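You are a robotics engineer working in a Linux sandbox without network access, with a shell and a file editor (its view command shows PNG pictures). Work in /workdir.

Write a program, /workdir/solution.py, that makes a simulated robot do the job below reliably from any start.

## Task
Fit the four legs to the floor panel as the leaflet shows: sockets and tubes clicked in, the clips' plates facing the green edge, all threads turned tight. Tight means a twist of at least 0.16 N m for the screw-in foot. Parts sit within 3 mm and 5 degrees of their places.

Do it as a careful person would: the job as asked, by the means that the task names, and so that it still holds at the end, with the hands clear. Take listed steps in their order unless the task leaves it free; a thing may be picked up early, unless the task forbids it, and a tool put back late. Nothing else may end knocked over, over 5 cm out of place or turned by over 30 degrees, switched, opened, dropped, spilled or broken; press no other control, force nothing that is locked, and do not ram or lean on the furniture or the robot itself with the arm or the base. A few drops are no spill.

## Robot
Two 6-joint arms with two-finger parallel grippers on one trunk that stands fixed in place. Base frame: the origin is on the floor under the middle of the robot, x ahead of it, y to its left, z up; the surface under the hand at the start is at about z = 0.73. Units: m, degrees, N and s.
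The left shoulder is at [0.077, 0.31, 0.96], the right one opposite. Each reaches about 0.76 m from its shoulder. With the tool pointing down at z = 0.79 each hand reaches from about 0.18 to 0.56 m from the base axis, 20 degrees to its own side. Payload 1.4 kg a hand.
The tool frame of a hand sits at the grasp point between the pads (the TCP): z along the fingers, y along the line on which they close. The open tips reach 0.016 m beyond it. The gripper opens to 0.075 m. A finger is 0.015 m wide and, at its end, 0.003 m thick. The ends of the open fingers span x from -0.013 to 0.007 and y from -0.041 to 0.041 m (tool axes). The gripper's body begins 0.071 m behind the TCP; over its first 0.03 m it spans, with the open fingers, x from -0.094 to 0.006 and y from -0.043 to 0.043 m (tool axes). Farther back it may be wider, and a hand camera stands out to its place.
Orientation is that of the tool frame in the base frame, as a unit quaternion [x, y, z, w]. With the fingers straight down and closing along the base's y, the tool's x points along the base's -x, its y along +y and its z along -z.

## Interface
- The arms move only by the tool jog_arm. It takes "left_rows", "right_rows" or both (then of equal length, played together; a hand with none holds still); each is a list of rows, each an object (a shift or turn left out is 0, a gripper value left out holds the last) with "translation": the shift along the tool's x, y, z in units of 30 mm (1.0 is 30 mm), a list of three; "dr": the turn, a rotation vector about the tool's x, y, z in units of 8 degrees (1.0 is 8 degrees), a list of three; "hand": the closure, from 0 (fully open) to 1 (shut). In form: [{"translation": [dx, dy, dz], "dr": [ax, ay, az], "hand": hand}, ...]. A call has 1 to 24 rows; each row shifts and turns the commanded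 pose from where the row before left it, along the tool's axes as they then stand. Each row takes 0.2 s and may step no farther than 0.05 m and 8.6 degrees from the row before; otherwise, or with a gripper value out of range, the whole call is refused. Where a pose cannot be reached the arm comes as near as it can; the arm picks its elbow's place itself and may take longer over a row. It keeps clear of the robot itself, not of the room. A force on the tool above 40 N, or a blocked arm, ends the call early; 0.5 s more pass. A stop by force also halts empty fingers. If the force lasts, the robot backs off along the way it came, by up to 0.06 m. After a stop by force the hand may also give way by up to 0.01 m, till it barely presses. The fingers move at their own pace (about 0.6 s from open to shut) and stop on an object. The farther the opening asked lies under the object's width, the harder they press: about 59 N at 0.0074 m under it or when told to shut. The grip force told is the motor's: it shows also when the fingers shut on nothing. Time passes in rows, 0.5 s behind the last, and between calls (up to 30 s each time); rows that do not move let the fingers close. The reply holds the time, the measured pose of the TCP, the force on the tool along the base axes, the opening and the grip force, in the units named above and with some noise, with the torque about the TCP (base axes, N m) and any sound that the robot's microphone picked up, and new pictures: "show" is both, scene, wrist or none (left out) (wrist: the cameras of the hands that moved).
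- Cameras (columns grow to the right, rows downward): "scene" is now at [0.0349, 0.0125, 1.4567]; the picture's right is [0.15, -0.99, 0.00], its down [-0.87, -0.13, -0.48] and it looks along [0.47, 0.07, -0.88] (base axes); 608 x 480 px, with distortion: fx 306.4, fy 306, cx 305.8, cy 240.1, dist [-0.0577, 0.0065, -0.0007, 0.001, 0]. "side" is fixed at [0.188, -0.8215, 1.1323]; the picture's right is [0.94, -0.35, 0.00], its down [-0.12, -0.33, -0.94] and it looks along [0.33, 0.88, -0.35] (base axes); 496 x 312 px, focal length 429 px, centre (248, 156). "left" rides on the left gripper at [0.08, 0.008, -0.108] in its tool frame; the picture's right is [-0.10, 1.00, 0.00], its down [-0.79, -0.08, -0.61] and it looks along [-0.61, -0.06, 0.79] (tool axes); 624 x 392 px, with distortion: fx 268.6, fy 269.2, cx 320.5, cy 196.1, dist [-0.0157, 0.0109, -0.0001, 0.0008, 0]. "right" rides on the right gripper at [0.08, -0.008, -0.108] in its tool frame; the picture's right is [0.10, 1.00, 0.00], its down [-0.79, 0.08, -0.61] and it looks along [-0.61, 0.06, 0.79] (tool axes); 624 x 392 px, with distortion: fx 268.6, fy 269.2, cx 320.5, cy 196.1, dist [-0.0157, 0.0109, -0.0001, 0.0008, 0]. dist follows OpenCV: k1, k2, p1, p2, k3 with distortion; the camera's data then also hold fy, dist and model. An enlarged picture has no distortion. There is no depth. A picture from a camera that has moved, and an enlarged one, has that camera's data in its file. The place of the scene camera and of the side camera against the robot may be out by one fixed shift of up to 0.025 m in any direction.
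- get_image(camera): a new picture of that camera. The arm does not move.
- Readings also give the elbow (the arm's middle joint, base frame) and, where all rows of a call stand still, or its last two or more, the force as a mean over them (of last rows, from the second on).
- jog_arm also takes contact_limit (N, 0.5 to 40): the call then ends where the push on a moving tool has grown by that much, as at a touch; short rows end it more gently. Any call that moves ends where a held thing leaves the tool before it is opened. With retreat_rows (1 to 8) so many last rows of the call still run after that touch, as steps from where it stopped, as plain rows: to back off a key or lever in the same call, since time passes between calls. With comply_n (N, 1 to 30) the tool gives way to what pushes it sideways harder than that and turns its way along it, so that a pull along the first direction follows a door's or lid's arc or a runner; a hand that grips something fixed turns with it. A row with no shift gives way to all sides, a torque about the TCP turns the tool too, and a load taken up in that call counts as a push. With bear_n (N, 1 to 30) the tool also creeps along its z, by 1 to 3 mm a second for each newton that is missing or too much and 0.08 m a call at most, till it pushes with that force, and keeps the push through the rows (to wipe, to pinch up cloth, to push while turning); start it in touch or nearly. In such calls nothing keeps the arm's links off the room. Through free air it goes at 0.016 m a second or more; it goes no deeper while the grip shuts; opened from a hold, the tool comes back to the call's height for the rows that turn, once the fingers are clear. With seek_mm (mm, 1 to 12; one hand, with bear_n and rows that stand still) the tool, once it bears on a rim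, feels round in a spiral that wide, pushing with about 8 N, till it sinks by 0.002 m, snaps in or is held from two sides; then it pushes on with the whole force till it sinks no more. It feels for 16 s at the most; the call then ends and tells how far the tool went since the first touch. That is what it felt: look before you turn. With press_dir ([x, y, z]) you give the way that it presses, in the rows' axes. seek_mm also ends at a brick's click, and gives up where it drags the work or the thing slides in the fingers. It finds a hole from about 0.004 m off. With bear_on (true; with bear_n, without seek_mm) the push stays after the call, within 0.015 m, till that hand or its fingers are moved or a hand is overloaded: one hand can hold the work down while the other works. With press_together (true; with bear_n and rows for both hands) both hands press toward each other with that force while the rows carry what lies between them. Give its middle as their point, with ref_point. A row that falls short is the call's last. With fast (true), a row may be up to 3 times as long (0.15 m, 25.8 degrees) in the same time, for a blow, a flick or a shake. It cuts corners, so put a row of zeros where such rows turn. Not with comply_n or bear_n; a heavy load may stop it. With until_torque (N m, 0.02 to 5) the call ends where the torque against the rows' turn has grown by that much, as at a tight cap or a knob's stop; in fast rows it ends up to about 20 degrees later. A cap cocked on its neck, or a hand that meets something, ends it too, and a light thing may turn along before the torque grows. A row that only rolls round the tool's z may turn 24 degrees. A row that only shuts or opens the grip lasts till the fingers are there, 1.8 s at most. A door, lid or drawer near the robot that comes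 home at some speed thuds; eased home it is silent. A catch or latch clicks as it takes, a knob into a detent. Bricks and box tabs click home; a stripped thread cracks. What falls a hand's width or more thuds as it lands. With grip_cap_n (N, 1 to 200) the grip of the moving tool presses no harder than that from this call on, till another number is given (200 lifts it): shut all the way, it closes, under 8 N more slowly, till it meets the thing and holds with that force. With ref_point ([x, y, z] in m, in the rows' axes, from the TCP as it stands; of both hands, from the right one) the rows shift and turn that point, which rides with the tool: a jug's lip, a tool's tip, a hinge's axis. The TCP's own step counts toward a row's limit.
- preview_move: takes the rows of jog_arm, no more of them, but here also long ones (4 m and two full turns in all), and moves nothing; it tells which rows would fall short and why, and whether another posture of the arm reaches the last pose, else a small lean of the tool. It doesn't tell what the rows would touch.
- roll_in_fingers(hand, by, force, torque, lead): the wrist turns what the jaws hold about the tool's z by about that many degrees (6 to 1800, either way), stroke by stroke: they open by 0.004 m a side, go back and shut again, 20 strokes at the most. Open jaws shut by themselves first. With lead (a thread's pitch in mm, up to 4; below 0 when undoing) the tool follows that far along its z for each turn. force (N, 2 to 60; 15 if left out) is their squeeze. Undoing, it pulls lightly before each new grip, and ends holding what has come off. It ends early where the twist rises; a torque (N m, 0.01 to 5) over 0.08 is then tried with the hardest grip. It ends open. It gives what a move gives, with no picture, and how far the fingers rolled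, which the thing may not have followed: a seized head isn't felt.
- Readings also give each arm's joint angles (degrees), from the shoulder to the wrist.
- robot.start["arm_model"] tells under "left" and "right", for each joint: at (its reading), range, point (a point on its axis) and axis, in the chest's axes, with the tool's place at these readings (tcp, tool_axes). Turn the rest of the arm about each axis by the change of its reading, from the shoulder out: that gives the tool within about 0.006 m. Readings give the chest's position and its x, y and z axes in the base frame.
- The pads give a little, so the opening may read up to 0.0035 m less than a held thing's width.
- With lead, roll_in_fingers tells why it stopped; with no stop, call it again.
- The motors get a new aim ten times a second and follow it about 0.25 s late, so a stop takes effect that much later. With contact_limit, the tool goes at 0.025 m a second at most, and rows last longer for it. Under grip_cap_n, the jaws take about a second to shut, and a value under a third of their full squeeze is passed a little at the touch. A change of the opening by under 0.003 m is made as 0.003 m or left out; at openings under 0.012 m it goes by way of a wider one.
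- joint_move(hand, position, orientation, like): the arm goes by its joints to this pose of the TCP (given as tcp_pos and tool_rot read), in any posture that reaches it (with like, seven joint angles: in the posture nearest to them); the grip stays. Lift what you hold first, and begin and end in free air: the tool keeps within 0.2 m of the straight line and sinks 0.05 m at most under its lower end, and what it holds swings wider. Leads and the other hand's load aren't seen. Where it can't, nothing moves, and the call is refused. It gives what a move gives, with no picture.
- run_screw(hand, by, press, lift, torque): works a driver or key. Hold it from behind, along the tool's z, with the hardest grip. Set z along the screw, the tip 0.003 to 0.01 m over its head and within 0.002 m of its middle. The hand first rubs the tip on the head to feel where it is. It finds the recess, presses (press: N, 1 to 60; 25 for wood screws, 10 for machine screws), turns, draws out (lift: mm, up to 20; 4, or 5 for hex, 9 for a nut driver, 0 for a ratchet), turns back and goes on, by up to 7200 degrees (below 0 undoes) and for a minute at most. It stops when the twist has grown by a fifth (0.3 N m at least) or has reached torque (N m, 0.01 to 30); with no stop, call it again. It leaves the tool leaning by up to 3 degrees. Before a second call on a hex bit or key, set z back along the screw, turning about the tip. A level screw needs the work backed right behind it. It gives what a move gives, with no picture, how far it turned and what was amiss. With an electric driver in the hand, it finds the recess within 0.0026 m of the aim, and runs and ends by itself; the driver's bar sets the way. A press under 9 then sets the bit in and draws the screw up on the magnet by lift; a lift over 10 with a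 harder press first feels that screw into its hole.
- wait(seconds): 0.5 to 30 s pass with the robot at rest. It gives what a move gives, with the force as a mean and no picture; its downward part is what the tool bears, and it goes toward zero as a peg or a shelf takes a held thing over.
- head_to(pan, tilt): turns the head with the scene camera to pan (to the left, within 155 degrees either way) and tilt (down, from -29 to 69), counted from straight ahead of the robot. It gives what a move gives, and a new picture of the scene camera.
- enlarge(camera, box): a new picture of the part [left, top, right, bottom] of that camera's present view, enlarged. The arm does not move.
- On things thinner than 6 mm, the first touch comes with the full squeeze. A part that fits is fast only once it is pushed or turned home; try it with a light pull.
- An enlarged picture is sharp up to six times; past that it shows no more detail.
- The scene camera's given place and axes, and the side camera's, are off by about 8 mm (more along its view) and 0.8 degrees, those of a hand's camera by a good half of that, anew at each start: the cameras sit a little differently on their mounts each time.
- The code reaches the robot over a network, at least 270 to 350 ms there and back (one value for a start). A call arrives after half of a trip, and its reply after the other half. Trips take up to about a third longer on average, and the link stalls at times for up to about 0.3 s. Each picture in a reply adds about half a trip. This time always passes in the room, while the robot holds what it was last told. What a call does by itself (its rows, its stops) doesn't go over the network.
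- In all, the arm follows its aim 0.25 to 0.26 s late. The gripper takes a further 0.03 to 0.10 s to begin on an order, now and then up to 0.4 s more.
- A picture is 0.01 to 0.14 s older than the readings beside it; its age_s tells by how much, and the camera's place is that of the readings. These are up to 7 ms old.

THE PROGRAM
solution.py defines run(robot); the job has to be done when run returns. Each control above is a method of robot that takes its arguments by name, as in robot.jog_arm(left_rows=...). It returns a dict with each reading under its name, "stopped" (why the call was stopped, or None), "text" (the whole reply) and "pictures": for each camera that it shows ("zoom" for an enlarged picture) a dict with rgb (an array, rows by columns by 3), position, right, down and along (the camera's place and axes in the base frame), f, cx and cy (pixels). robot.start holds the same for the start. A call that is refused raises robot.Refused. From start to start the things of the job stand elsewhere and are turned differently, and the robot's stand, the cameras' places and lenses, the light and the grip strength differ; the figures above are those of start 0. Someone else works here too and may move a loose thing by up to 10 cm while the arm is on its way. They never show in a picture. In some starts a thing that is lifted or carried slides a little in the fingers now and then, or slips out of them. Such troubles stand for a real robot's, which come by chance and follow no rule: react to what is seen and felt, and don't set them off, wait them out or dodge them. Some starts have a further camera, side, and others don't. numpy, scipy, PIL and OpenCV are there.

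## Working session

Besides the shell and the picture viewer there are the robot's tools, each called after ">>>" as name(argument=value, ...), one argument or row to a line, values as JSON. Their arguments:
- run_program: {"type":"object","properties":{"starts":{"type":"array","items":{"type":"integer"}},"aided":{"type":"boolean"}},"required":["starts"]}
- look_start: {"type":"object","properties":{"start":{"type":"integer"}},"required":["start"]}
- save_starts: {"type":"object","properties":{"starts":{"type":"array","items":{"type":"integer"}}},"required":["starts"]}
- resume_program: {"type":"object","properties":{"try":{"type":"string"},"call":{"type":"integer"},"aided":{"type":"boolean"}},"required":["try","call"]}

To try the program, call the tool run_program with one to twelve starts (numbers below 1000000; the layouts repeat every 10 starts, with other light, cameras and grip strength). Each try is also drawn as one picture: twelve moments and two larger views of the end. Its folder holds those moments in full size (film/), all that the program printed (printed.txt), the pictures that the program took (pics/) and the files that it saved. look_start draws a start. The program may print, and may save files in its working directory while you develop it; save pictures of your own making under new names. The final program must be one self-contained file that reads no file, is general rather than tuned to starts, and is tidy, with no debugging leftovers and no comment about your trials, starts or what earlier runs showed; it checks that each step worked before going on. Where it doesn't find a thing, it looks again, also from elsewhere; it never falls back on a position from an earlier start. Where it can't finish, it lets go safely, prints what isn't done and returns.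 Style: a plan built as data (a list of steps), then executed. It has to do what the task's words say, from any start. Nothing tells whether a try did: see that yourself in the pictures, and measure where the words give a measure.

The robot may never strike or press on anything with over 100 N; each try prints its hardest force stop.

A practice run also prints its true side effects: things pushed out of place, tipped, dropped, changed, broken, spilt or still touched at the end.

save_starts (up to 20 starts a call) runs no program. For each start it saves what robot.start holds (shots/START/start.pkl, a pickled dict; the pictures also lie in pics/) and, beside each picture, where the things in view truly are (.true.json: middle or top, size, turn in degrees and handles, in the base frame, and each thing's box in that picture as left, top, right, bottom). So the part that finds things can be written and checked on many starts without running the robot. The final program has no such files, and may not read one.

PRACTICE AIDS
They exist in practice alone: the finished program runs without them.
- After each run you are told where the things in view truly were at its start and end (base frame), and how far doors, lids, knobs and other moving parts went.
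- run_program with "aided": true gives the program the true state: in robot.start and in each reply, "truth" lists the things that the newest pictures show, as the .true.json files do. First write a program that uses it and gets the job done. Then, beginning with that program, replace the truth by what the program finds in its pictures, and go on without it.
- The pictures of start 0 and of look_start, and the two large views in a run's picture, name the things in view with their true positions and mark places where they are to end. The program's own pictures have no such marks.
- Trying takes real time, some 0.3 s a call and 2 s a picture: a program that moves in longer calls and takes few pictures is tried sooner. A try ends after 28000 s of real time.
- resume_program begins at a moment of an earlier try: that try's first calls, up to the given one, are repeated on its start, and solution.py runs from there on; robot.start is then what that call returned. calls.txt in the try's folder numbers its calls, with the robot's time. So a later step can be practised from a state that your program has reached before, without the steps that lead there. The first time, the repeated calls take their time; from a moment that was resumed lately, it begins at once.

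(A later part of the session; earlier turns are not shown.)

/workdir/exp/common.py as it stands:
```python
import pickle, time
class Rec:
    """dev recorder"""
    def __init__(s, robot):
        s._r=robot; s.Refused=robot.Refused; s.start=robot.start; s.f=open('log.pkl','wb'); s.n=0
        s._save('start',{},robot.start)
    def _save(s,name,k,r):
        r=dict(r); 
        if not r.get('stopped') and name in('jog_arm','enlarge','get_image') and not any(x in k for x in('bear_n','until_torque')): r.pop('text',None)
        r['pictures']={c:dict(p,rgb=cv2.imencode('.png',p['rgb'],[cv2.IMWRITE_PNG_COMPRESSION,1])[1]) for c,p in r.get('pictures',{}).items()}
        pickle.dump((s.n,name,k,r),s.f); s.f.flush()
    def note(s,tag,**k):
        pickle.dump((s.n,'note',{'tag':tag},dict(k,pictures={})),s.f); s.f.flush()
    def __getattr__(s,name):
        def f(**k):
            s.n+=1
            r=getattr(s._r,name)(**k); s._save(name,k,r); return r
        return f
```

>>> run_program(
  starts=[4],
  aided=true,
)

```text
start 4: the program ran to its end; ended at 155 s after 83 calls; force stops 0; side effects: none; picture: runs/012_start4/film.png
truly, at the start (base frame, m): plinth clip middle [0.579, 0.376, 0.748], turned -3.0 degrees; plinth clip middle [0.609, 0.092, 0.748], turned -115.0 degrees; leg socket middle [0.28, 0.289, 0.758], turned 148.0 degrees; leg tube middle [0.439, -0.163, 0.786], turned -69.0 degrees; screw-in foot middle [0.564, -0.216, 0.758], turned 175.0 degrees; leg socket middle [0.504, 0.279, 0.757], turned -49.0 degrees; leg tube middle [0.439, -0.229, 0.755], turned -177.0 degrees; screw-in foot middle [0.301, -0.326, 0.758], turned -169.0 degrees; leg socket middle [0.386, 0.253, 0.758], turned -159.0 degrees; leg tube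 middle [0.541, -0.152, 0.755], turned 160.0 degrees; screw-in foot middle [0.244, -0.101, 0.758], turned -155.0 degrees; leg socket middle [0.386, 0.496, 0.757], turned -66.0 degrees; leg tube middle [0.604, -0.025, 0.755], turned -155.0 degrees; screw-in foot middle [0.489, -0.447, 0.749], turned 24.0 degrees; unit floor panel middle [0.426, 0.06, 0.748], turned -90.0 degrees; leg kit board middle [0.425, 0.06, 0.747], turned -90.0 degrees
truly, at the end (base frame, m): plinth clip middle [0.579, 0.376, 0.748], turned -3.0 degrees; plinth clip middle [0.609, 0.092, 0.748], turned -115.0 degrees; leg socket middle [0.28, 0.289, 0.758], turned 148.0 degrees; leg tube middle [0.439, -0.163, 0.786], turned -69.0 degrees; screw-in foot middle [0.564, -0.216, 0.758], turned 175.0 degrees; leg socket middle [0.36, 0.16, 0.765], turned -71.0 degrees; leg tube middle [0.44, -0.229, 0.755], turned -178.0 degrees; screw-in foot middle [0.301, -0.326, 0.758], turned -169.0 degrees; leg socket middle [0.386, 0.253, 0.758], turned -159.0 degrees; leg tube middle [0.541, -0.152, 0.755], turned 159.0 degrees; screw-in foot middle [0.244, -0.101, 0.758], turned -155.0 degrees; leg socket middle [0.51, 0.16, 0.765], turned -113.0 degrees; leg tube middle [0.604, -0.025, 0.755], turned -155.0 degrees; screw-in foot middle [0.489, -0.447, 0.749], turned 24.0 degrees
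cket sup 0.96/108 cre 0.71 moved (1.1 0.7 -1.1 mm, 0.3 -2.2 -0.1 deg) sd (0.2 0.1 0.2 mm, 0.3 0.4 1.5 deg) w 0.0403
  fix n55 t105 sup 0.95/76 surprise (1.2 -1.4 1.8 mm, 0.0 0.1 -0.1 deg)
   hand n56 socket sup 0.92/106 cre 0.63 moved (-0.6 -0.0 -0.1 mm, -0.4 3.6 0.1 deg) sd (0.2 0.1 0.2 mm, 0.4 0.4 1.5 deg) w 0.0403
   settle 0.2 in 6 (0.35 1.52 1.05 0.81 0.34 0.55) (0.38 1.32 0.58 0.59 0.67 0.55)
  fix n62 t116 sup 0.90/80 surprise (1.2 0.8 1.5 mm, -0.1 -0.1 0.0 deg)
   settle 0.3 in 1
    hover n63 part-goal (1.9 -0.5 14.9) tilt 1.0 F [ 3.2 -1.2 -2.6] M [-0.05, 0.03, -0.03] w 0.0403 
    touch n64 part-goal (-1.5 -0.2 6.5) tilt 0.8 F [-3.4  1.2  1.2] M [0.0, -0.1, -0.07] w 0.0403 
    F0 n65 part-goal (-0.1 0.7 0.2) tilt 0.2 F [-1.3 -0.1  3.5] M [0.06, 0.14, 0.05] w 0.0403 
    F3 n66 part-goal (-0.3 0.7 -0.6) tilt 0.2 F [ 0.5 -0.6  6.4] M [0.07, 0.22, 0.06] w 0.04 
    F6 n67 part-goal (-1.1 0.6 -1.4) tilt 0.3 F [-0.  -0.6  8.7] M [0.09, 0.16, 0.03] w 0.04 
  fix n68 t127 sup 0.91/75 surprise (-1.5 0.5 -2.5 mm, -0.0 0.4 0.1 deg)
    seen n68 part-goal (0.6 0.2 1.2) tilt 0.1 F [-0.3 -0.7  9. ] M [0.09, 0.14, 0.01] w 0.04 
    F10 n69 part-goal (0.4 0.2 -0.1) tilt 0.1 F [-0.  -0.2 13.7] M [0.12, 0.17, 0.06] w 0.04 
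    F14 n70 part-goal (-0.2 -0.2 -1.9) tilt 0.1 F [ 0.7 -0.7 15.9] M [0.1, 0.19, -0.08] w 0.04 {'heard': 'snap'}
    F18 n71 part-goal (-0.9 0.1 -2.8) tilt 0.2 F [-2.1  0.  19.6] M [0.05, -0.01, -0.07] w 0.04 
    F22 n72 part-goal (-3.4 0.3 -4.8) tilt 0.6 F [ 1. -1. 23.] M [-0.02, 0.1, -0.1] w 0.04 
    F26 n73 part-goal (-5.7 0.8 -8.1) tilt 1.3 F [-2.6  0.1 26.4] M [-0.07, -0.17, -0.07] w 0.04 
  fix n74 t138 sup 0.33/79 surprise (2.1 -0.7 2.5 mm, 0.5 0.3 -0.2 deg)
   hand n75 socket sup 0.96/105 cre 0.72 moved (1.0 0.2 -0.7 mm, -0.1 -1.3 0.0 deg) sd (0.2 0.1 0.2 mm, 0.4 0.3 1.5 deg) w 0.04
    seen n75 part-goal (-6.3 1.2 -7.7) tilt 0.2 F [-2.5  0.5 26.2] M [-0.07, -0.13, -0.07] w 0.04 
    F0 n76 part-goal (1.3 1.0 1.2) tilt 1.7 F [-3.3 -0.7  4.2] M [0.1, -0.17, 0.07] w 0.04 
    F-5 n77 part-goal (1.8 1.1 1.9) tilt 1.8 F [-4.   0.2 -1. ] M [0.0, -0.12, 0.02] w 0.04 
  fix n80 t148 sup 0.94/112 surprise (1.6 -0.5 1.7 mm, 0.0 -0.2 -0.2 deg)
   placed n81 socket sup 0.94 cre 0.78 moved (-2.8 -0.1 0.0 mm, 0.0 0.3 -0.0 deg) at (83.6 100.5 759.0)
6, 0.0, 96.8, 71.2, 90.2, -0.5]
right_elbow: [0.0662, -0.332, 1.2242]
chest position: [-0.0001, 0.0, 0.9601]
chest axes: [[1.0, 0.0, 0.0], [0.0, 1.0, 0.0], [0.0, 0.0, 1.0]]
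head pan, tilt: [0.0, 57.9]
```

```bash
cd /workdir && cut -c1-220 runs/012_start4/printed.txt | head -48; ls runs/012_start4/dbg
```

```text
  fix n9 t26 sup 0.97/100 surprise (0.3 2.2 -0.2 mm, 0.2 0.1 0.2 deg)
   part n10 socket sup 0.97 cre 0.65 moved (1.3 -0.1 1.0 mm, 1.0 -3.0 0.4 deg) at (80.7 219.1 749.8)
   at grasp (3.8 1.0 0.1 mm, -0.0 0.6 -0.4 deg)
   settled (-0.7 -1.1 0.4 mm, 0.4 -0.5 -0.4 deg)
   shut 0.0405 51.3
   hand n17 socket sup 1.00/104 cre 0.75 moved (0.3 -1.0 -1.6 mm, 0.9 0.7 -0.1 deg) sd (0.2 0.1 0.2 mm, 0.4 0.3 1.5 deg) w 0.0405
  fix n19 t42 sup 0.94/203 surprise (-0.3 -2.2 -0.4 mm, -0.3 0.0 -0.1 deg)
   hand n20 socket sup 1.00/105 cre 0.73 moved (-0.6 -0.0 0.6 mm, -0.4 -0.5 0.0 deg) sd (0.2 0.1 0.2 mm, 0.4 0.4 1.5 deg) w 0.0405
   settle 0.3 in 5 (0.35 1.35 0.70 0.56 0.55 0.55) (0.35 1.09 0.70 0.59 0.47 0.55)
  fix n25 t51 sup 0.96/194 surprise (0.6 1.0 0.5 mm, -0.0 -0.1 0.1 deg)
   settle 0.5 in 1
    hover n26 part-goal (4.0 -1.6 16.6) tilt 1.3 F [-0.2 -0.3 -0.4] M [-0.07, -0.06, 0.01] w 0.0405 
    touch n27 part-goal (-0.3 -0.4 8.8) tilt 0.4 F [-1.4  0.5  2. ] M [-0.03, 0.09, -0.01] w 0.0405 
    F0 n28 part-goal (0.7 0.2 0.9) tilt 0.3 F [ 0.8 -1.3  3.6] M [0.06, -0.02, 0.08] w 0.0405 
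    F3 n29 part-goal (0.7 0.0 0.4) tilt 0.2 F [ 0.4 -1.   6.9] M [0.03, -0.06, 0.0] w 0.0405 
    F6 n30 part-goal (0.7 -0.1 -0.2) tilt 0.2 F [-0.6  0.1  9.2] M [-0.05, -0.08, 0.01] w 0.0405 
  fix n31 t62 sup 0.90/165 surprise (-0.5 0.3 -0.9 mm, 0.0 0.2 0.1 deg)
    seen n31 part-goal (1.3 -0.5 0.7) tilt 0.4 F [-0.6 -0.2  9. ] M [-0.04, -0.07, 0.0] w 0.0405 
    F10 n32 part-goal (1.0 -0.5 -0.1) tilt 0.4 F [ 0.3 -0.5 12.7] M [-0.07, -0.12, 0.01] w 0.0405 
    F14 n33 part-goal (0.3 -0.1 -1.3) tilt 0.5 F [ 1.  -2.8 16.4] M [0.26, -0.16, -0.02] w 0.0405 {'heard': 'snap'}
    F18 n34 part-goal (0.0 -0.3 -1.6) tilt 0.5 F [ 1.7 -2.2 20.2] M [0.29, 0.01, 0.04] w 0.0405 
    F22 n35 part-goal (-0.5 0.1 -2.4) tilt 0.4 F [ 0.2 -1.4 23.5] M [0.18, 0.04, 0.05] w 0.0405 
    F26 n36 part-goal (-2.8 1.2 -3.5) tilt 0.2 F [-0.5 -1.  26.9] M [0.21, 0.02, 0.13] w 0.0405 
  fix n37 t73 sup 0.90/169 surprise (-3.3 1.4 -3.0 mm, 0.2 0.6 -0.1 deg)
   hand n38 socket sup 1.00/104 cre 0.74 moved (-0.1 -0.0 0.1 mm, -0.1 -2.2 0.0 deg) sd (0.2 0.1 0.2 mm, 0.4 0.4 1.5 deg) w 0.0405
    seen n38 part-goal (1.4 -0.7 -0.6) tilt 2.8 F [-0.9 -0.8 27.1] M [0.24, 0.05, 0.11] w 0.0405 
    F0 n39 part-goal (5.2 -1.8 3.2) tilt 3.5 F [-1.7 -2.   4.6] M [0.54, -0.38, 0.07] w 0.0405 
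    F-5 n40 part-goal (5.5 -2.1 3.6) tilt 3.5 F [-0.7 -1.3 -1.2] M [0.35, -0.29, 0.05] w 0.0405 
  fix n43 t83 sup 0.73/233 surprise (0.8 -0.6 4.2 mm, -0.2 -1.1 0.3 deg)
   placed n44 socket sup 0.85 cre 0.75 moved (-2.6 2.2 -2.0 mm, -0.6 -0.3 -0.3 deg) at (-62.1 99.9 758.5)
  fix n45 t88 sup 0.92/84 surprise (-1.1 1.8 -0.5 mm, 0.7 0.3 0.0 deg)
   part n46 socket sup 0.95 cre 0.48 moved (0.5 0.9 1.3 mm, -0.6 -0.1 -0.1 deg) at (-38.5 436.8 750.1)
   at grasp (1.9 0.6 -2.4 mm, -0.1 0.3 0.3 deg)
   settled (-0.8 0.7 -1.7 mm, -0.1 -0.4 0.2 deg)
   shut 0.0403 50.8
   hand n53 socket sup 0.96/108 cre 0.71 moved (1.1 0.7 -1.1 mm, 0.3 -2.2 -0.1 deg) sd (0.2 0.1 0.2 mm, 0.3 0.4 1.5 deg) w 0.0403
  fix n55 t105 sup 0.95/76 surprise (1.2 -1.4 1.8 mm, 0.0 0.1 -0.1 deg)
   hand n56 socket sup 0.92/106 cre 0.63 moved (-0.6 -0.0 -0.1 mm, -0.4 3.6 0.1 deg) sd (0.2 0.1 0.2 mm, 0.4 0.4 1.5 deg) w 0.0403
   settle 0.2 in 6 (0.35 1.52 1.05 0.81 0.34 0.55) (0.38 1.32 0.58 0.59 0.67 0.55)
  fix n62 t116 sup 0.90/80 surprise (1.2 0.8 1.5 mm, -0.1 -0.1 0.0 deg)
   settle 0.3 in 1
    hover n63 part-goal (1.9 -0.5 14.9) tilt 1.0 F [ 3.2 -1.2 -2.6] M [-0.05, 0.03, -0.03] w 0.0403 
    touch n64 part-goal (-1.5 -0.2 6.5) tilt 0.8 F [-3.4  1.2  1.2] M [0.0, -0.1, -0.07] w 0.0403 
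    F0 n65 part-goal (-0.1 0.7 0.2) tilt 0.2 F [-1.3 -0.1  3.5] M [0.06, 0.14, 0.05] w 0.0403 
    F3 n66 part-goal (-0.3 0.7 -0.6) tilt 0.2 F [ 0.5 -0.6  6.4] M [0.07, 0.22, 0.06] w 0.04 
    F6 n67 part-goal (-1.1 0.6 -1.4) tilt 0.3 F [-0.  -0.6  8.7] M [0.09, 0.16, 0.03] w 0.04 
  fix n68 t127 sup 0.91/75 surprise (-1.5 0.5 -2.5 mm, -0.0 0.4 0.1 deg)
    seen n68 part-goal (0.6 0.2 1.2) tilt 0.1 F [-0.3 -0.7  9. ] M [0.09, 0.14, 0.01] w 0.04 
010_part.jpg
017_hand.jpg
020_hand.jpg
038_hand.jpg
043_fix.jpg
044_placed.jpg
046_part.jpg
053_hand.jpg
056_hand.jpg
074_fix.jpg
075_hand.jpg
081_placed.jpg
```

```bash
cd /workdir && ls && wc -l src/*.py exp/*.py dev.py && cat mk.sh
```

```text
__pycache__
cal1.py
cal2.py
cal3.py
cal4.py
dev.py
exp
mk.sh
mont.py
pics
runs
shots
solution.py
src
start0
t.py
v
  151 src/a_base.py
  205 src/b_shapes.py
  209 src/c_vision.py
  100 src/d_world.py
  269 src/e_arm.py
  198 src/f_move.py
   14 src/g_work.py
   18 exp/common.py
   23 exp/dbg.py
   23 exp/e1.py
   33 exp/e2.py
   30 exp/e3.py
   17 exp/e4.py
   21 exp/e5.py
   16 exp/e6.py
   57 exp/e7.py
   37 exp/simple.py
   47 dev.py
 1468 total
#!/bin/bash
# mk.sh expfile... : build solution.py from src + dev helpers
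cd /workdir; cat src/*.py exp/common.py exp/dbg.py "$@" > solution.py; python -m py_compile solution.py
```

```bash
cd /workdir && cat src/a_base.py src/b_shapes.py
```

```text
import itertools
from dataclasses import dataclass, field

import cv2
import numpy as np
from scipy import ndimage
from scipy.optimize import least_squares
from scipy.spatial.transform import Rotation

# --------------------------------------------------------------------------------------
# Poses (4 x 4 matrices; metres and radians)
# --------------------------------------------------------------------------------------

DEG = np.pi / 180
MM = 1e-3
EX, EY, EZ = np.eye(3)
norm = np.linalg.norm


def unit(v):
    v = np.asarray(v, float)
    return v / np.maximum(norm(v, axis=-1, keepdims=True), 1e-12)


def rot(vector):
    return Rotation.from_rotvec(vector).as_matrix()


def rotvec(matrix):
    return Rotation.from_matrix(matrix).as_rotvec()


def pose(R=np.eye(3), p=np.zeros(3)):
    R, p = np.asarray(R, float), np.asarray(p, float)
    T = np.zeros(np.broadcast_shapes(R.shape[:-2], p.shape[:-1]) + (4, 4))
    T[..., :3, :3], T[..., :3, 3], T[..., 3, 3] = R, p, 1
    return T


def shift(x=0.0, y=0.0, z=0.0):
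    return pose(p=(x, y, z))


def inverse(T):
    Rt = np.swapaxes(T[..., :3, :3], -1, -2)
    return pose(Rt, -(Rt @ T[..., :3, 3:])[..., 0])


def apply(T, points):
    points = np.asarray(points, float)
    if points.ndim == 1:
        return T[..., :3, :3] @ points + T[..., :3, 3]
    return points @ np.swapaxes(T[..., :3, :3], -1, -2) + T[..., None, :3, 3]


def nudged(T, step):
    """T after a small shift and turn (six numbers) in its own axes."""
    return T @ pose(rot(step[3:]), step[:3])


def between(A, B):
    """The shift and turn, in A's axes, that lead from pose A to pose B."""
    D = inverse(A) @ B
    return np.concatenate([D[..., :3, 3], rotvec(D[..., :3, :3])], -1)


def angle(u, v):
    return np.arccos(np.clip(np.sum(unit(u) * unit(v), -1), -1, 1))


def swing(u, v):
    """The shortest rotation that turns direction u into direction v."""
    axis = np.cross(u, v)
    if norm(axis) < 1e-9:
        axis = np.cross(u, EX if abs(unit(u)[0]) < 0.9 else EY)
    return rot(unit(axis) * angle(u, v))


def wrap(a):
    return (a + np.pi) % (2 * np.pi) - np.pi


def heading(azimuth):
    return np.stack([np.cos(azimuth), np.sin(azimuth), np.zeros(np.shape(azimuth))], -1)


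# --------------------------------------------------------------------------------------
# Arm kinematics
# --------------------------------------------------------------------------------------

SIDES = ("left", "right")
MIRROR = {"left": -1.0, "right": 1.0}
ARM_BASE = {"left": np.array([0.06, 0.3, 0.96]), "right": np.array([0.06, -0.3, 0.96])}
LINKS = np.array([[0.02, 0, 0], [0, 0, 0.264], [-0.06, 0, 0.245],
                  [0, 0, 0.075], [0, 0, 0], [0.044, 0, 0.1653]])
JOINT_AXES = np.array([EZ, EY, EY, EY, EX, EZ])
JOINT_LOW = np.array([-140, -88, 14, -88, -88, -118]) * DEG
JOINT_HIGH = np.array([140, 118, 175, 88, 88, 118]) * DEG


def chain(side, q):
    """Joint points, joint axes and the tool pose for joint angles q (..., 6)."""
    q = np.asarray(q, float)
    R = np.broadcast_to(np.eye(3), q.shape[:-1] + (3, 3))
    p = np.broadcast_to(ARM_BASE[side], q.shape[:-1] + (3,))
    points, axes = [], []
    for i, axis in enumerate(JOINT_AXES):
        points.append(p)
        axes.append(R @ axis)
        c, s = np.cos(q[..., i, None, None]), np.sin(q[..., i, None, None])
        R = R @ (c * np.eye(3) + s * np.cross(np.eye(3), axis) + (1 - c) * np.outer(axis, axis))
        p = p + R @ LINKS[i]
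    return np.stack(points, -2), np.stack(axes, -2), pose(R, p)


def forward(side, q):
    return chain(side, q)[2]


def jacobian(side, q):
    """Base-frame shift of the TCP and turn of the tool for each joint (..., 6, 6)."""
    points, axes, T = chain(side, q)
    return np.swapaxes(np.concatenate([np.cross(axes, T[..., None, :3, 3] - points), axes], -1), -1, -2)


def solve_joints(side, T):
    """Joint angles for tool poses T, and the room left to the nearest joint limit (< 0: out of reach)."""
    R = T[..., :3, :3]
    wrist = T[..., :3, 3] - R @ LINKS[5] - ARM_BASE[side]
    q1 = np.arctan2(wrist[..., 1], wrist[..., 0])
    out, across = heading(q1), heading(q1 + np.pi / 2)
    q5 = -np.arcsin(np.clip(np.sum(R[..., 2] * across, -1), -1, 1))
    pitch = np.pi - np.arctan2(np.sum(R[..., 2] * out, -1), -R[..., 2, 2])
    q6 = np.arctan2(np.sum(R[..., 0] * across, -1), np.sum(R[..., 1] * across, -1))
    r = np.hypot(wrist[..., 0], wrist[..., 1]) - LINKS[0, 0] - LINKS[3, 2] * np.sin(pitch)
    h = wrist[..., 2] - LINKS[3, 2] * np.cos(pitch)
    upper, fore = norm(LINKS[1]), norm(LINKS[2])
    stretch = (r * r + h * h - upper ** 2 - fore ** 2) / (2 * upper * fore)
    bend = np.arccos(np.clip(stretch, -1, 1))
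    q2 = np.arctan2(r, h) - np.arctan2(fore * np.sin(bend), upper + fore * np.cos(bend))
    q3 = bend + np.arctan2(-LINKS[2, 0], LINKS[2, 2])
    q = np.stack([q1, q2, q3, pitch - q2 - q3, q5, q6], -1)
    room = np.minimum(q - JOINT_LOW, JOINT_HIGH - q).min(-1)
    return q, np.where(stretch > 1, np.minimum(room, 1 - stretch), room)


def tool_axes(azimuth, lean):
    """Tool axes with level jaws, the fingers leaning from straight down toward the azimuth."""
    return rot(EZ * azimuth) @ rot(EY * (np.pi - lean))


# --------------------------------------------------------------------------------------
# The kit. Places are in the board's frame: origin on the floor under the board's middle,
# the green edge toward -x. Figures in the tables are millimetres.
# --------------------------------------------------------------------------------------

TABLE_TOP, BOARD_TOP, PANEL_TOP = 0.730, 0.739, 0.757
TABLE = np.array([-215, 480, -590, 590, 730]) * MM                  # x from, to; y from, to; top
BOARD = np.array([-190.5, 190, -460, 460, 739]) * MM
PANEL = np.array([-133, 135, -150, 150, 757]) * MM
RACKS = np.array([[-130, 29.7, 215, 375, 753], [-147.3, -18, -325.2, -195.2, 753],
                  [37, 83.2, -412.4, -195.2, 765], [-45, 37, -412.4, -358.6, 765]]) * MM
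LEG_PLACES = np.array([[85, -100], [85, 100], [-65, -100], [-65, 100]]) * MM
PANEL_HOLES = [(x, y, PANEL_TOP, 0.0075) for x, y in LEG_PLACES]    # x, y, top, radius
RACK_HOLES = {
    "socket": np.array([(x, y, 753, 8) for x in (-95, -5) for y in (250, 340)]) * MM,
    "tube": np.array([(x, y, 753, 17.2) for x in (-120, -45) for y in (-295, -225)]) * MM,
    "foot": np.array([(x, y, 765, 10.8) for x, y in ((60, -225), (60, -305), (60, -385), (-20, -385))]) * MM,
}
OUTLINE, CREASE, STRIPE, WOOD_EDGE = range(4)


def circle(radius, z, count=16):
    return heading(np.arange(count) * 2 * np.pi / count) * radius + EZ * z


def corners(xs, ys, zs):
    return np.array(list(itertools.product(xs, ys, zs)), float)


class Polygon:
    """Signed distance to a flat polygon, from a table."""
    CELL, REACH = 0.25 * MM, 0.11

    def __init__(self, points):
        size = int(2 * self.REACH / self.CELL) + 1
        inside = np.zeros((size, size), np.uint8)
        cv2.fillPoly(inside, [np.round((points + self.REACH) / self.CELL * 8).astype(np.int32)], 1, shift=3)
        out, within = (cv2.distanceTransform(m, cv2.DIST_L2, 5) for m in (1 - inside, inside))
        self.table = (out - np.maximum(within - 1, 0)) * np.float32(self.CELL)

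    def __call__(self, a, b):
        i, j = (np.clip((v + self.REACH) / self.CELL + 0.5, 0, len(self.table) - 1).astype(np.int32) for v in (a, b))
        return np.maximum(self.table[j, i], np.maximum(abs(a), abs(b)) - self.REACH)


class Shape:
    """A part's solid: convex pieces, a signed distance, and the edges that a camera sees."""
    dark, round = True, True

    def finish(self, pieces):
        self.pieces = pieces
        self.points = np.concatenate(pieces)
        self.middle = (self.points.min(0) + self.points.max(0)) / 2
        self.radius = norm(self.points - self.middle, axis=1).max()

    def edges(self, eye):
        """Points, tangents and kinds of the edges seen from the eye; outlines run with the part on their left."""
        points, tangents, kinds = self.all_edges(eye)
        toward = unit(eye - points)
        left = unit(np.cross(toward, tangents))
        steps = np.arange(1.5 * MM, 2 * self.radius, 1.5 * MM)
        steps = np.concatenate([steps, [0], -steps])[:, None]
        depths = [self.distance((points + left * d)[:, None] + steps * toward[:, None]) for d in (0.6 * MM, -0.6 * MM)]
        ahead = steps[:, 0] > 2.9 * MM
        seen = np.maximum(*(d[:, ahead].min(1) for d in depths)) > -0.1 * MM
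        on_left, on_right = (d.min(1) < 0.1 * MM for d in depths)
        outline = on_left != on_right
        tangents = np.where((on_right & outline)[:, None], -tangents, tangents)
        facing = norm(np.cross(toward, tangents), axis=1) > 0.25
        keep = seen & facing & np.where(outline, kinds != STRIPE, kinds != OUTLINE)
        return points[keep], tangents[keep], np.where(outline, OUTLINE, kinds)[keep]


class Turned(Shape):
    """A part that is round about its z, from its profile of (radius, z, kind of edge)."""

    def __init__(self, profile, stripes=()):
        profile = np.array(profile, float)
        self.profile = profile[:, :2] * MM
        self.section = Polygon(np.concatenate([self.profile, self.profile[::-1] * [-1, 1]]))
        self.walls = [(a, b) for a, b in zip(self.profile, self.profile[1:]) if b[1] - a[1] > 1.9 * MM]
        rings = [(r * MM, z * MM, k) for r, z, k in list(profile) + [s + (STRIPE,) for s in stripes]]
        rings = [(circle(r, z, int(r / (0.6 * MM))), k) for r, z, k in rings]
        self.ring_points = np.concatenate([p for p, _ in rings])
        self.ring_kinds = np.concatenate([[k] * len(p) for p, k in rings]).astype(int)
        self.finish([np.concatenate([circle(*a), circle(*b)]) for a, b in self.walls])

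    def distance(self, p):
        return self.section(np.hypot(p[..., 0], p[..., 1]), p[..., 2])

    def all_edges(self, eye):
        points, tangents = [self.ring_points], [unit(np.cross(EZ, self.ring_points))]
        for (r, low), (r_high, high) in self.walls:
            if abs(r - r_high) < 1e-6 and norm(eye[:2]) > 1.5 * r:
                for sign in (-1, 1):
                    side = r * heading(np.arctan2(eye[1], eye[0]) + sign * np.arccos(r / norm(eye[:2])))
                    z = np.arange(low + 1.5 * MM, high - MM, 3 * MM)
                    points.append(side + z[:, None] * EZ)
                    tangents.append(np.tile(EZ, (len(z), 1)))
        points = np.concatenate(points)
        return points, np.concatenate(tangents), np.pad(self.ring_kinds, (0, len(points) - len(self.ring_kinds)))


class Clip(Shape):
    """An open ring round z, with a neck and a plate toward -x."""
    dark, round = False, False

    def __init__(self, outer=19.9, inner=16.9, gap=38, neck=4, back=-30.0, front=-33.8, half=21, height=18):
        self.height = height * MM
        arc = np.linspace(gap * DEG, np.pi - neck / outer, 15)
        inside = np.linspace(np.pi, gap * DEG, 15)
        side = np.concatenate([heading(inside)[:, :2] * inner, heading(arc)[:, :2] * outer,
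                               [[back, neck], [back, half], [front, half], [front, 0]]]) * MM
        plan = np.concatenate([side, side[-2:0:-1] * [1, -1]])
        self.section = Polygon(plan)
        points, tangents = [], []
        for a, b in zip(plan, np.roll(plan, -1, 0)):
            count = max(1, int(norm(b - a) / (3 * MM)))
            for t, z in itertools.product((np.arange(count) + 0.5) / count, (0, self.height)):
                points.append([*(a + t * (b - a)), z])
                tangents.append([*unit(b - a), 0])
        self.rims, self.rim_tangents = np.array(points), np.array(tangents)
        self.posts = np.array([[x, s * half] for x in (back, front) for s in (-1, 1)]) * MM
        self.outer = outer * MM
        ring = np.linspace(gap * DEG, 2 * np.pi - gap * DEG, 11)
        pieces = [np.array([heading(a) * r + EZ * z for a in pair for r in (inner, outer) for z in (0, height)])
                  for pair in zip(ring, ring[1:])]
        pieces += [corners((back, -inner), (-neck, neck), (0, height)), corners((front, back), (-half, half), (0, height))]
        self.finish([piece * MM for piece in pieces])

    def distance(self, p):
        return np.maximum(self.section(p[..., 0], p[..., 1]), abs(p[..., 2] - self.height / 2) - self.height / 2)

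    def all_edges(self, eye):
        sides = self.outer * heading(np.arctan2(eye[1], eye[0]) + np.array([-1, 1]) * 84 * DEG)
        posts = np.concatenate([self.posts, sides[self.section(sides[:, 0], sides[:, 1]) < MM, :2]])
        posts = np.array([[x, y, z] for x, y in posts for z in np.linspace(0.15, 0.85, 5) * self.height])
        near_rim = (self.rims[:, 2] > 0) == (eye[2] > 0)
        kinds = np.concatenate([np.where(near_rim, CREASE, OUTLINE), np.full(len(posts), OUTLINE)])
        return np.concatenate([self.rims, posts]), np.concatenate([self.rim_tangents, np.tile(EZ, (len(posts), 1))]), kinds


class Woodwork:
    """The upper edges of boards and the rims of their holes; they run with the wood on their left."""
    dark = False

    def __init__(self, blocks, holes, mat=None):
        points, tangents = [], []
        for block, sign in [(b, 1) for b in blocks] + ([] if mat is None else [(mat, -1)]):
            x0, x1, y0, y1, z = block
            ring = np.array([[x0, y0, z], [x1, y0, z], [x1, y1, z], [x0, y1, z]])
            for a, b in zip(ring, np.roll(ring, -1, 0)):
                t = np.arange(4 * MM, norm(b - a) - 3 * MM, 10 * MM)
                points.append(a + t[:, None] * unit(b - a))
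                tangents.append(np.tile(sign * unit(b - a), (len(t), 1)))
        for x, y, z, r in holes:
            points.append(circle(r, z, 14) + [x, y, 0])
            tangents.append(-np.cross(EZ, circle(1, 0, 14)))
        self.points, self.tangents = np.concatenate(points), np.concatenate(tangents)

    def edges(self, eye):
        return self.points, self.tangents, np.full(len(self.points), WOOD_EDGE)


SHAPES = {
    "socket": Turned([(6, -11, OUTLINE), (7.3, -9.7, OUTLINE), (7.3, 0, OUTLINE), (28, 0, OUTLINE), (28, 3, OUTLINE),
                      (27, 4, OUTLINE), (20, 4, CREASE), (20, 26, CREASE), (17, 26, CREASE), (16.5, 4, CREASE)]),
    "tube": Turned([(14, 0, OUTLINE), (16, 2, OUTLINE), (16, 93, OUTLINE), (14.5, 95, OUTLINE), (11, 95, CREASE),
                    (11, 65, OUTLINE)], stripes=[(16, 60), (16, 70), (16, 80)]),
    "foot": Turned([(8, -22, OUTLINE), (9.7, -20, OUTLINE), (9.7, 0, OUTLINE), (22, 0, OUTLINE), (23.4, 1.5, OUTLINE),
                    (23.4, 14.5, OUTLINE), (22, 16, CREASE), (19, 16, OUTLINE), (19, 17, CREASE)]),
    "clip": Clip(),
}
WOODWORK = Woodwork([PANEL, *RACKS], np.concatenate([PANEL_HOLES, *RACK_HOLES.values()]), BOARD)


def ground(points):
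    """Height of the bench under points, and whether it is the blue board there."""
    x, y = points[..., 0], points[..., 1]
    height = np.full(x.shape, TABLE_TOP)
    for x0, x1, y0, y1, top in (BOARD, PANEL, *RACKS):
        height[(x > x0) & (x < x1) & (y > y0) & (y < y1)] = top
    return height, height == BOARD[4]



class Fingers:
    """The outline of the two fingers in the tool's frame, as the hand's camera sees it."""
    dark = True
    middle = np.zeros(3)
    EDGE = np.array([[-38.4, 0, -31.2], [-20.7, 0, -3.1], [-5.7, 0, 15.2], [4.9, 0, 15.3], [5.8, 1.5, 15.2],
                     [6.7, 2.2, 13.2], [7.3, 6.4, -13.5], [8.5, 12.7, -31.8]]) * MM

    def __init__(self, width):
        points, tangents = [], []
        for a, b in zip(self.EDGE, self.EDGE[1:]):
            count = max(2, int(norm(b - a) / (2 * MM)))
            points.append(a + EY * width / 2 + (np.arange(count)[:, None] + 0.5) / count * (b - a))
            tangents.append(np.tile(unit(a - b), (count, 1)))
        points, tangents = np.concatenate(points), np.concatenate(tangents)
        self.points = np.concatenate([points, points * [1, -1, 1]])
        self.tangents = np.concatenate([tangents, tangents * [-1, 1, -1]])

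    def edges(self, eye):
        return self.points, self.tangents, np.full(len(self.points), OUTLINE)
```

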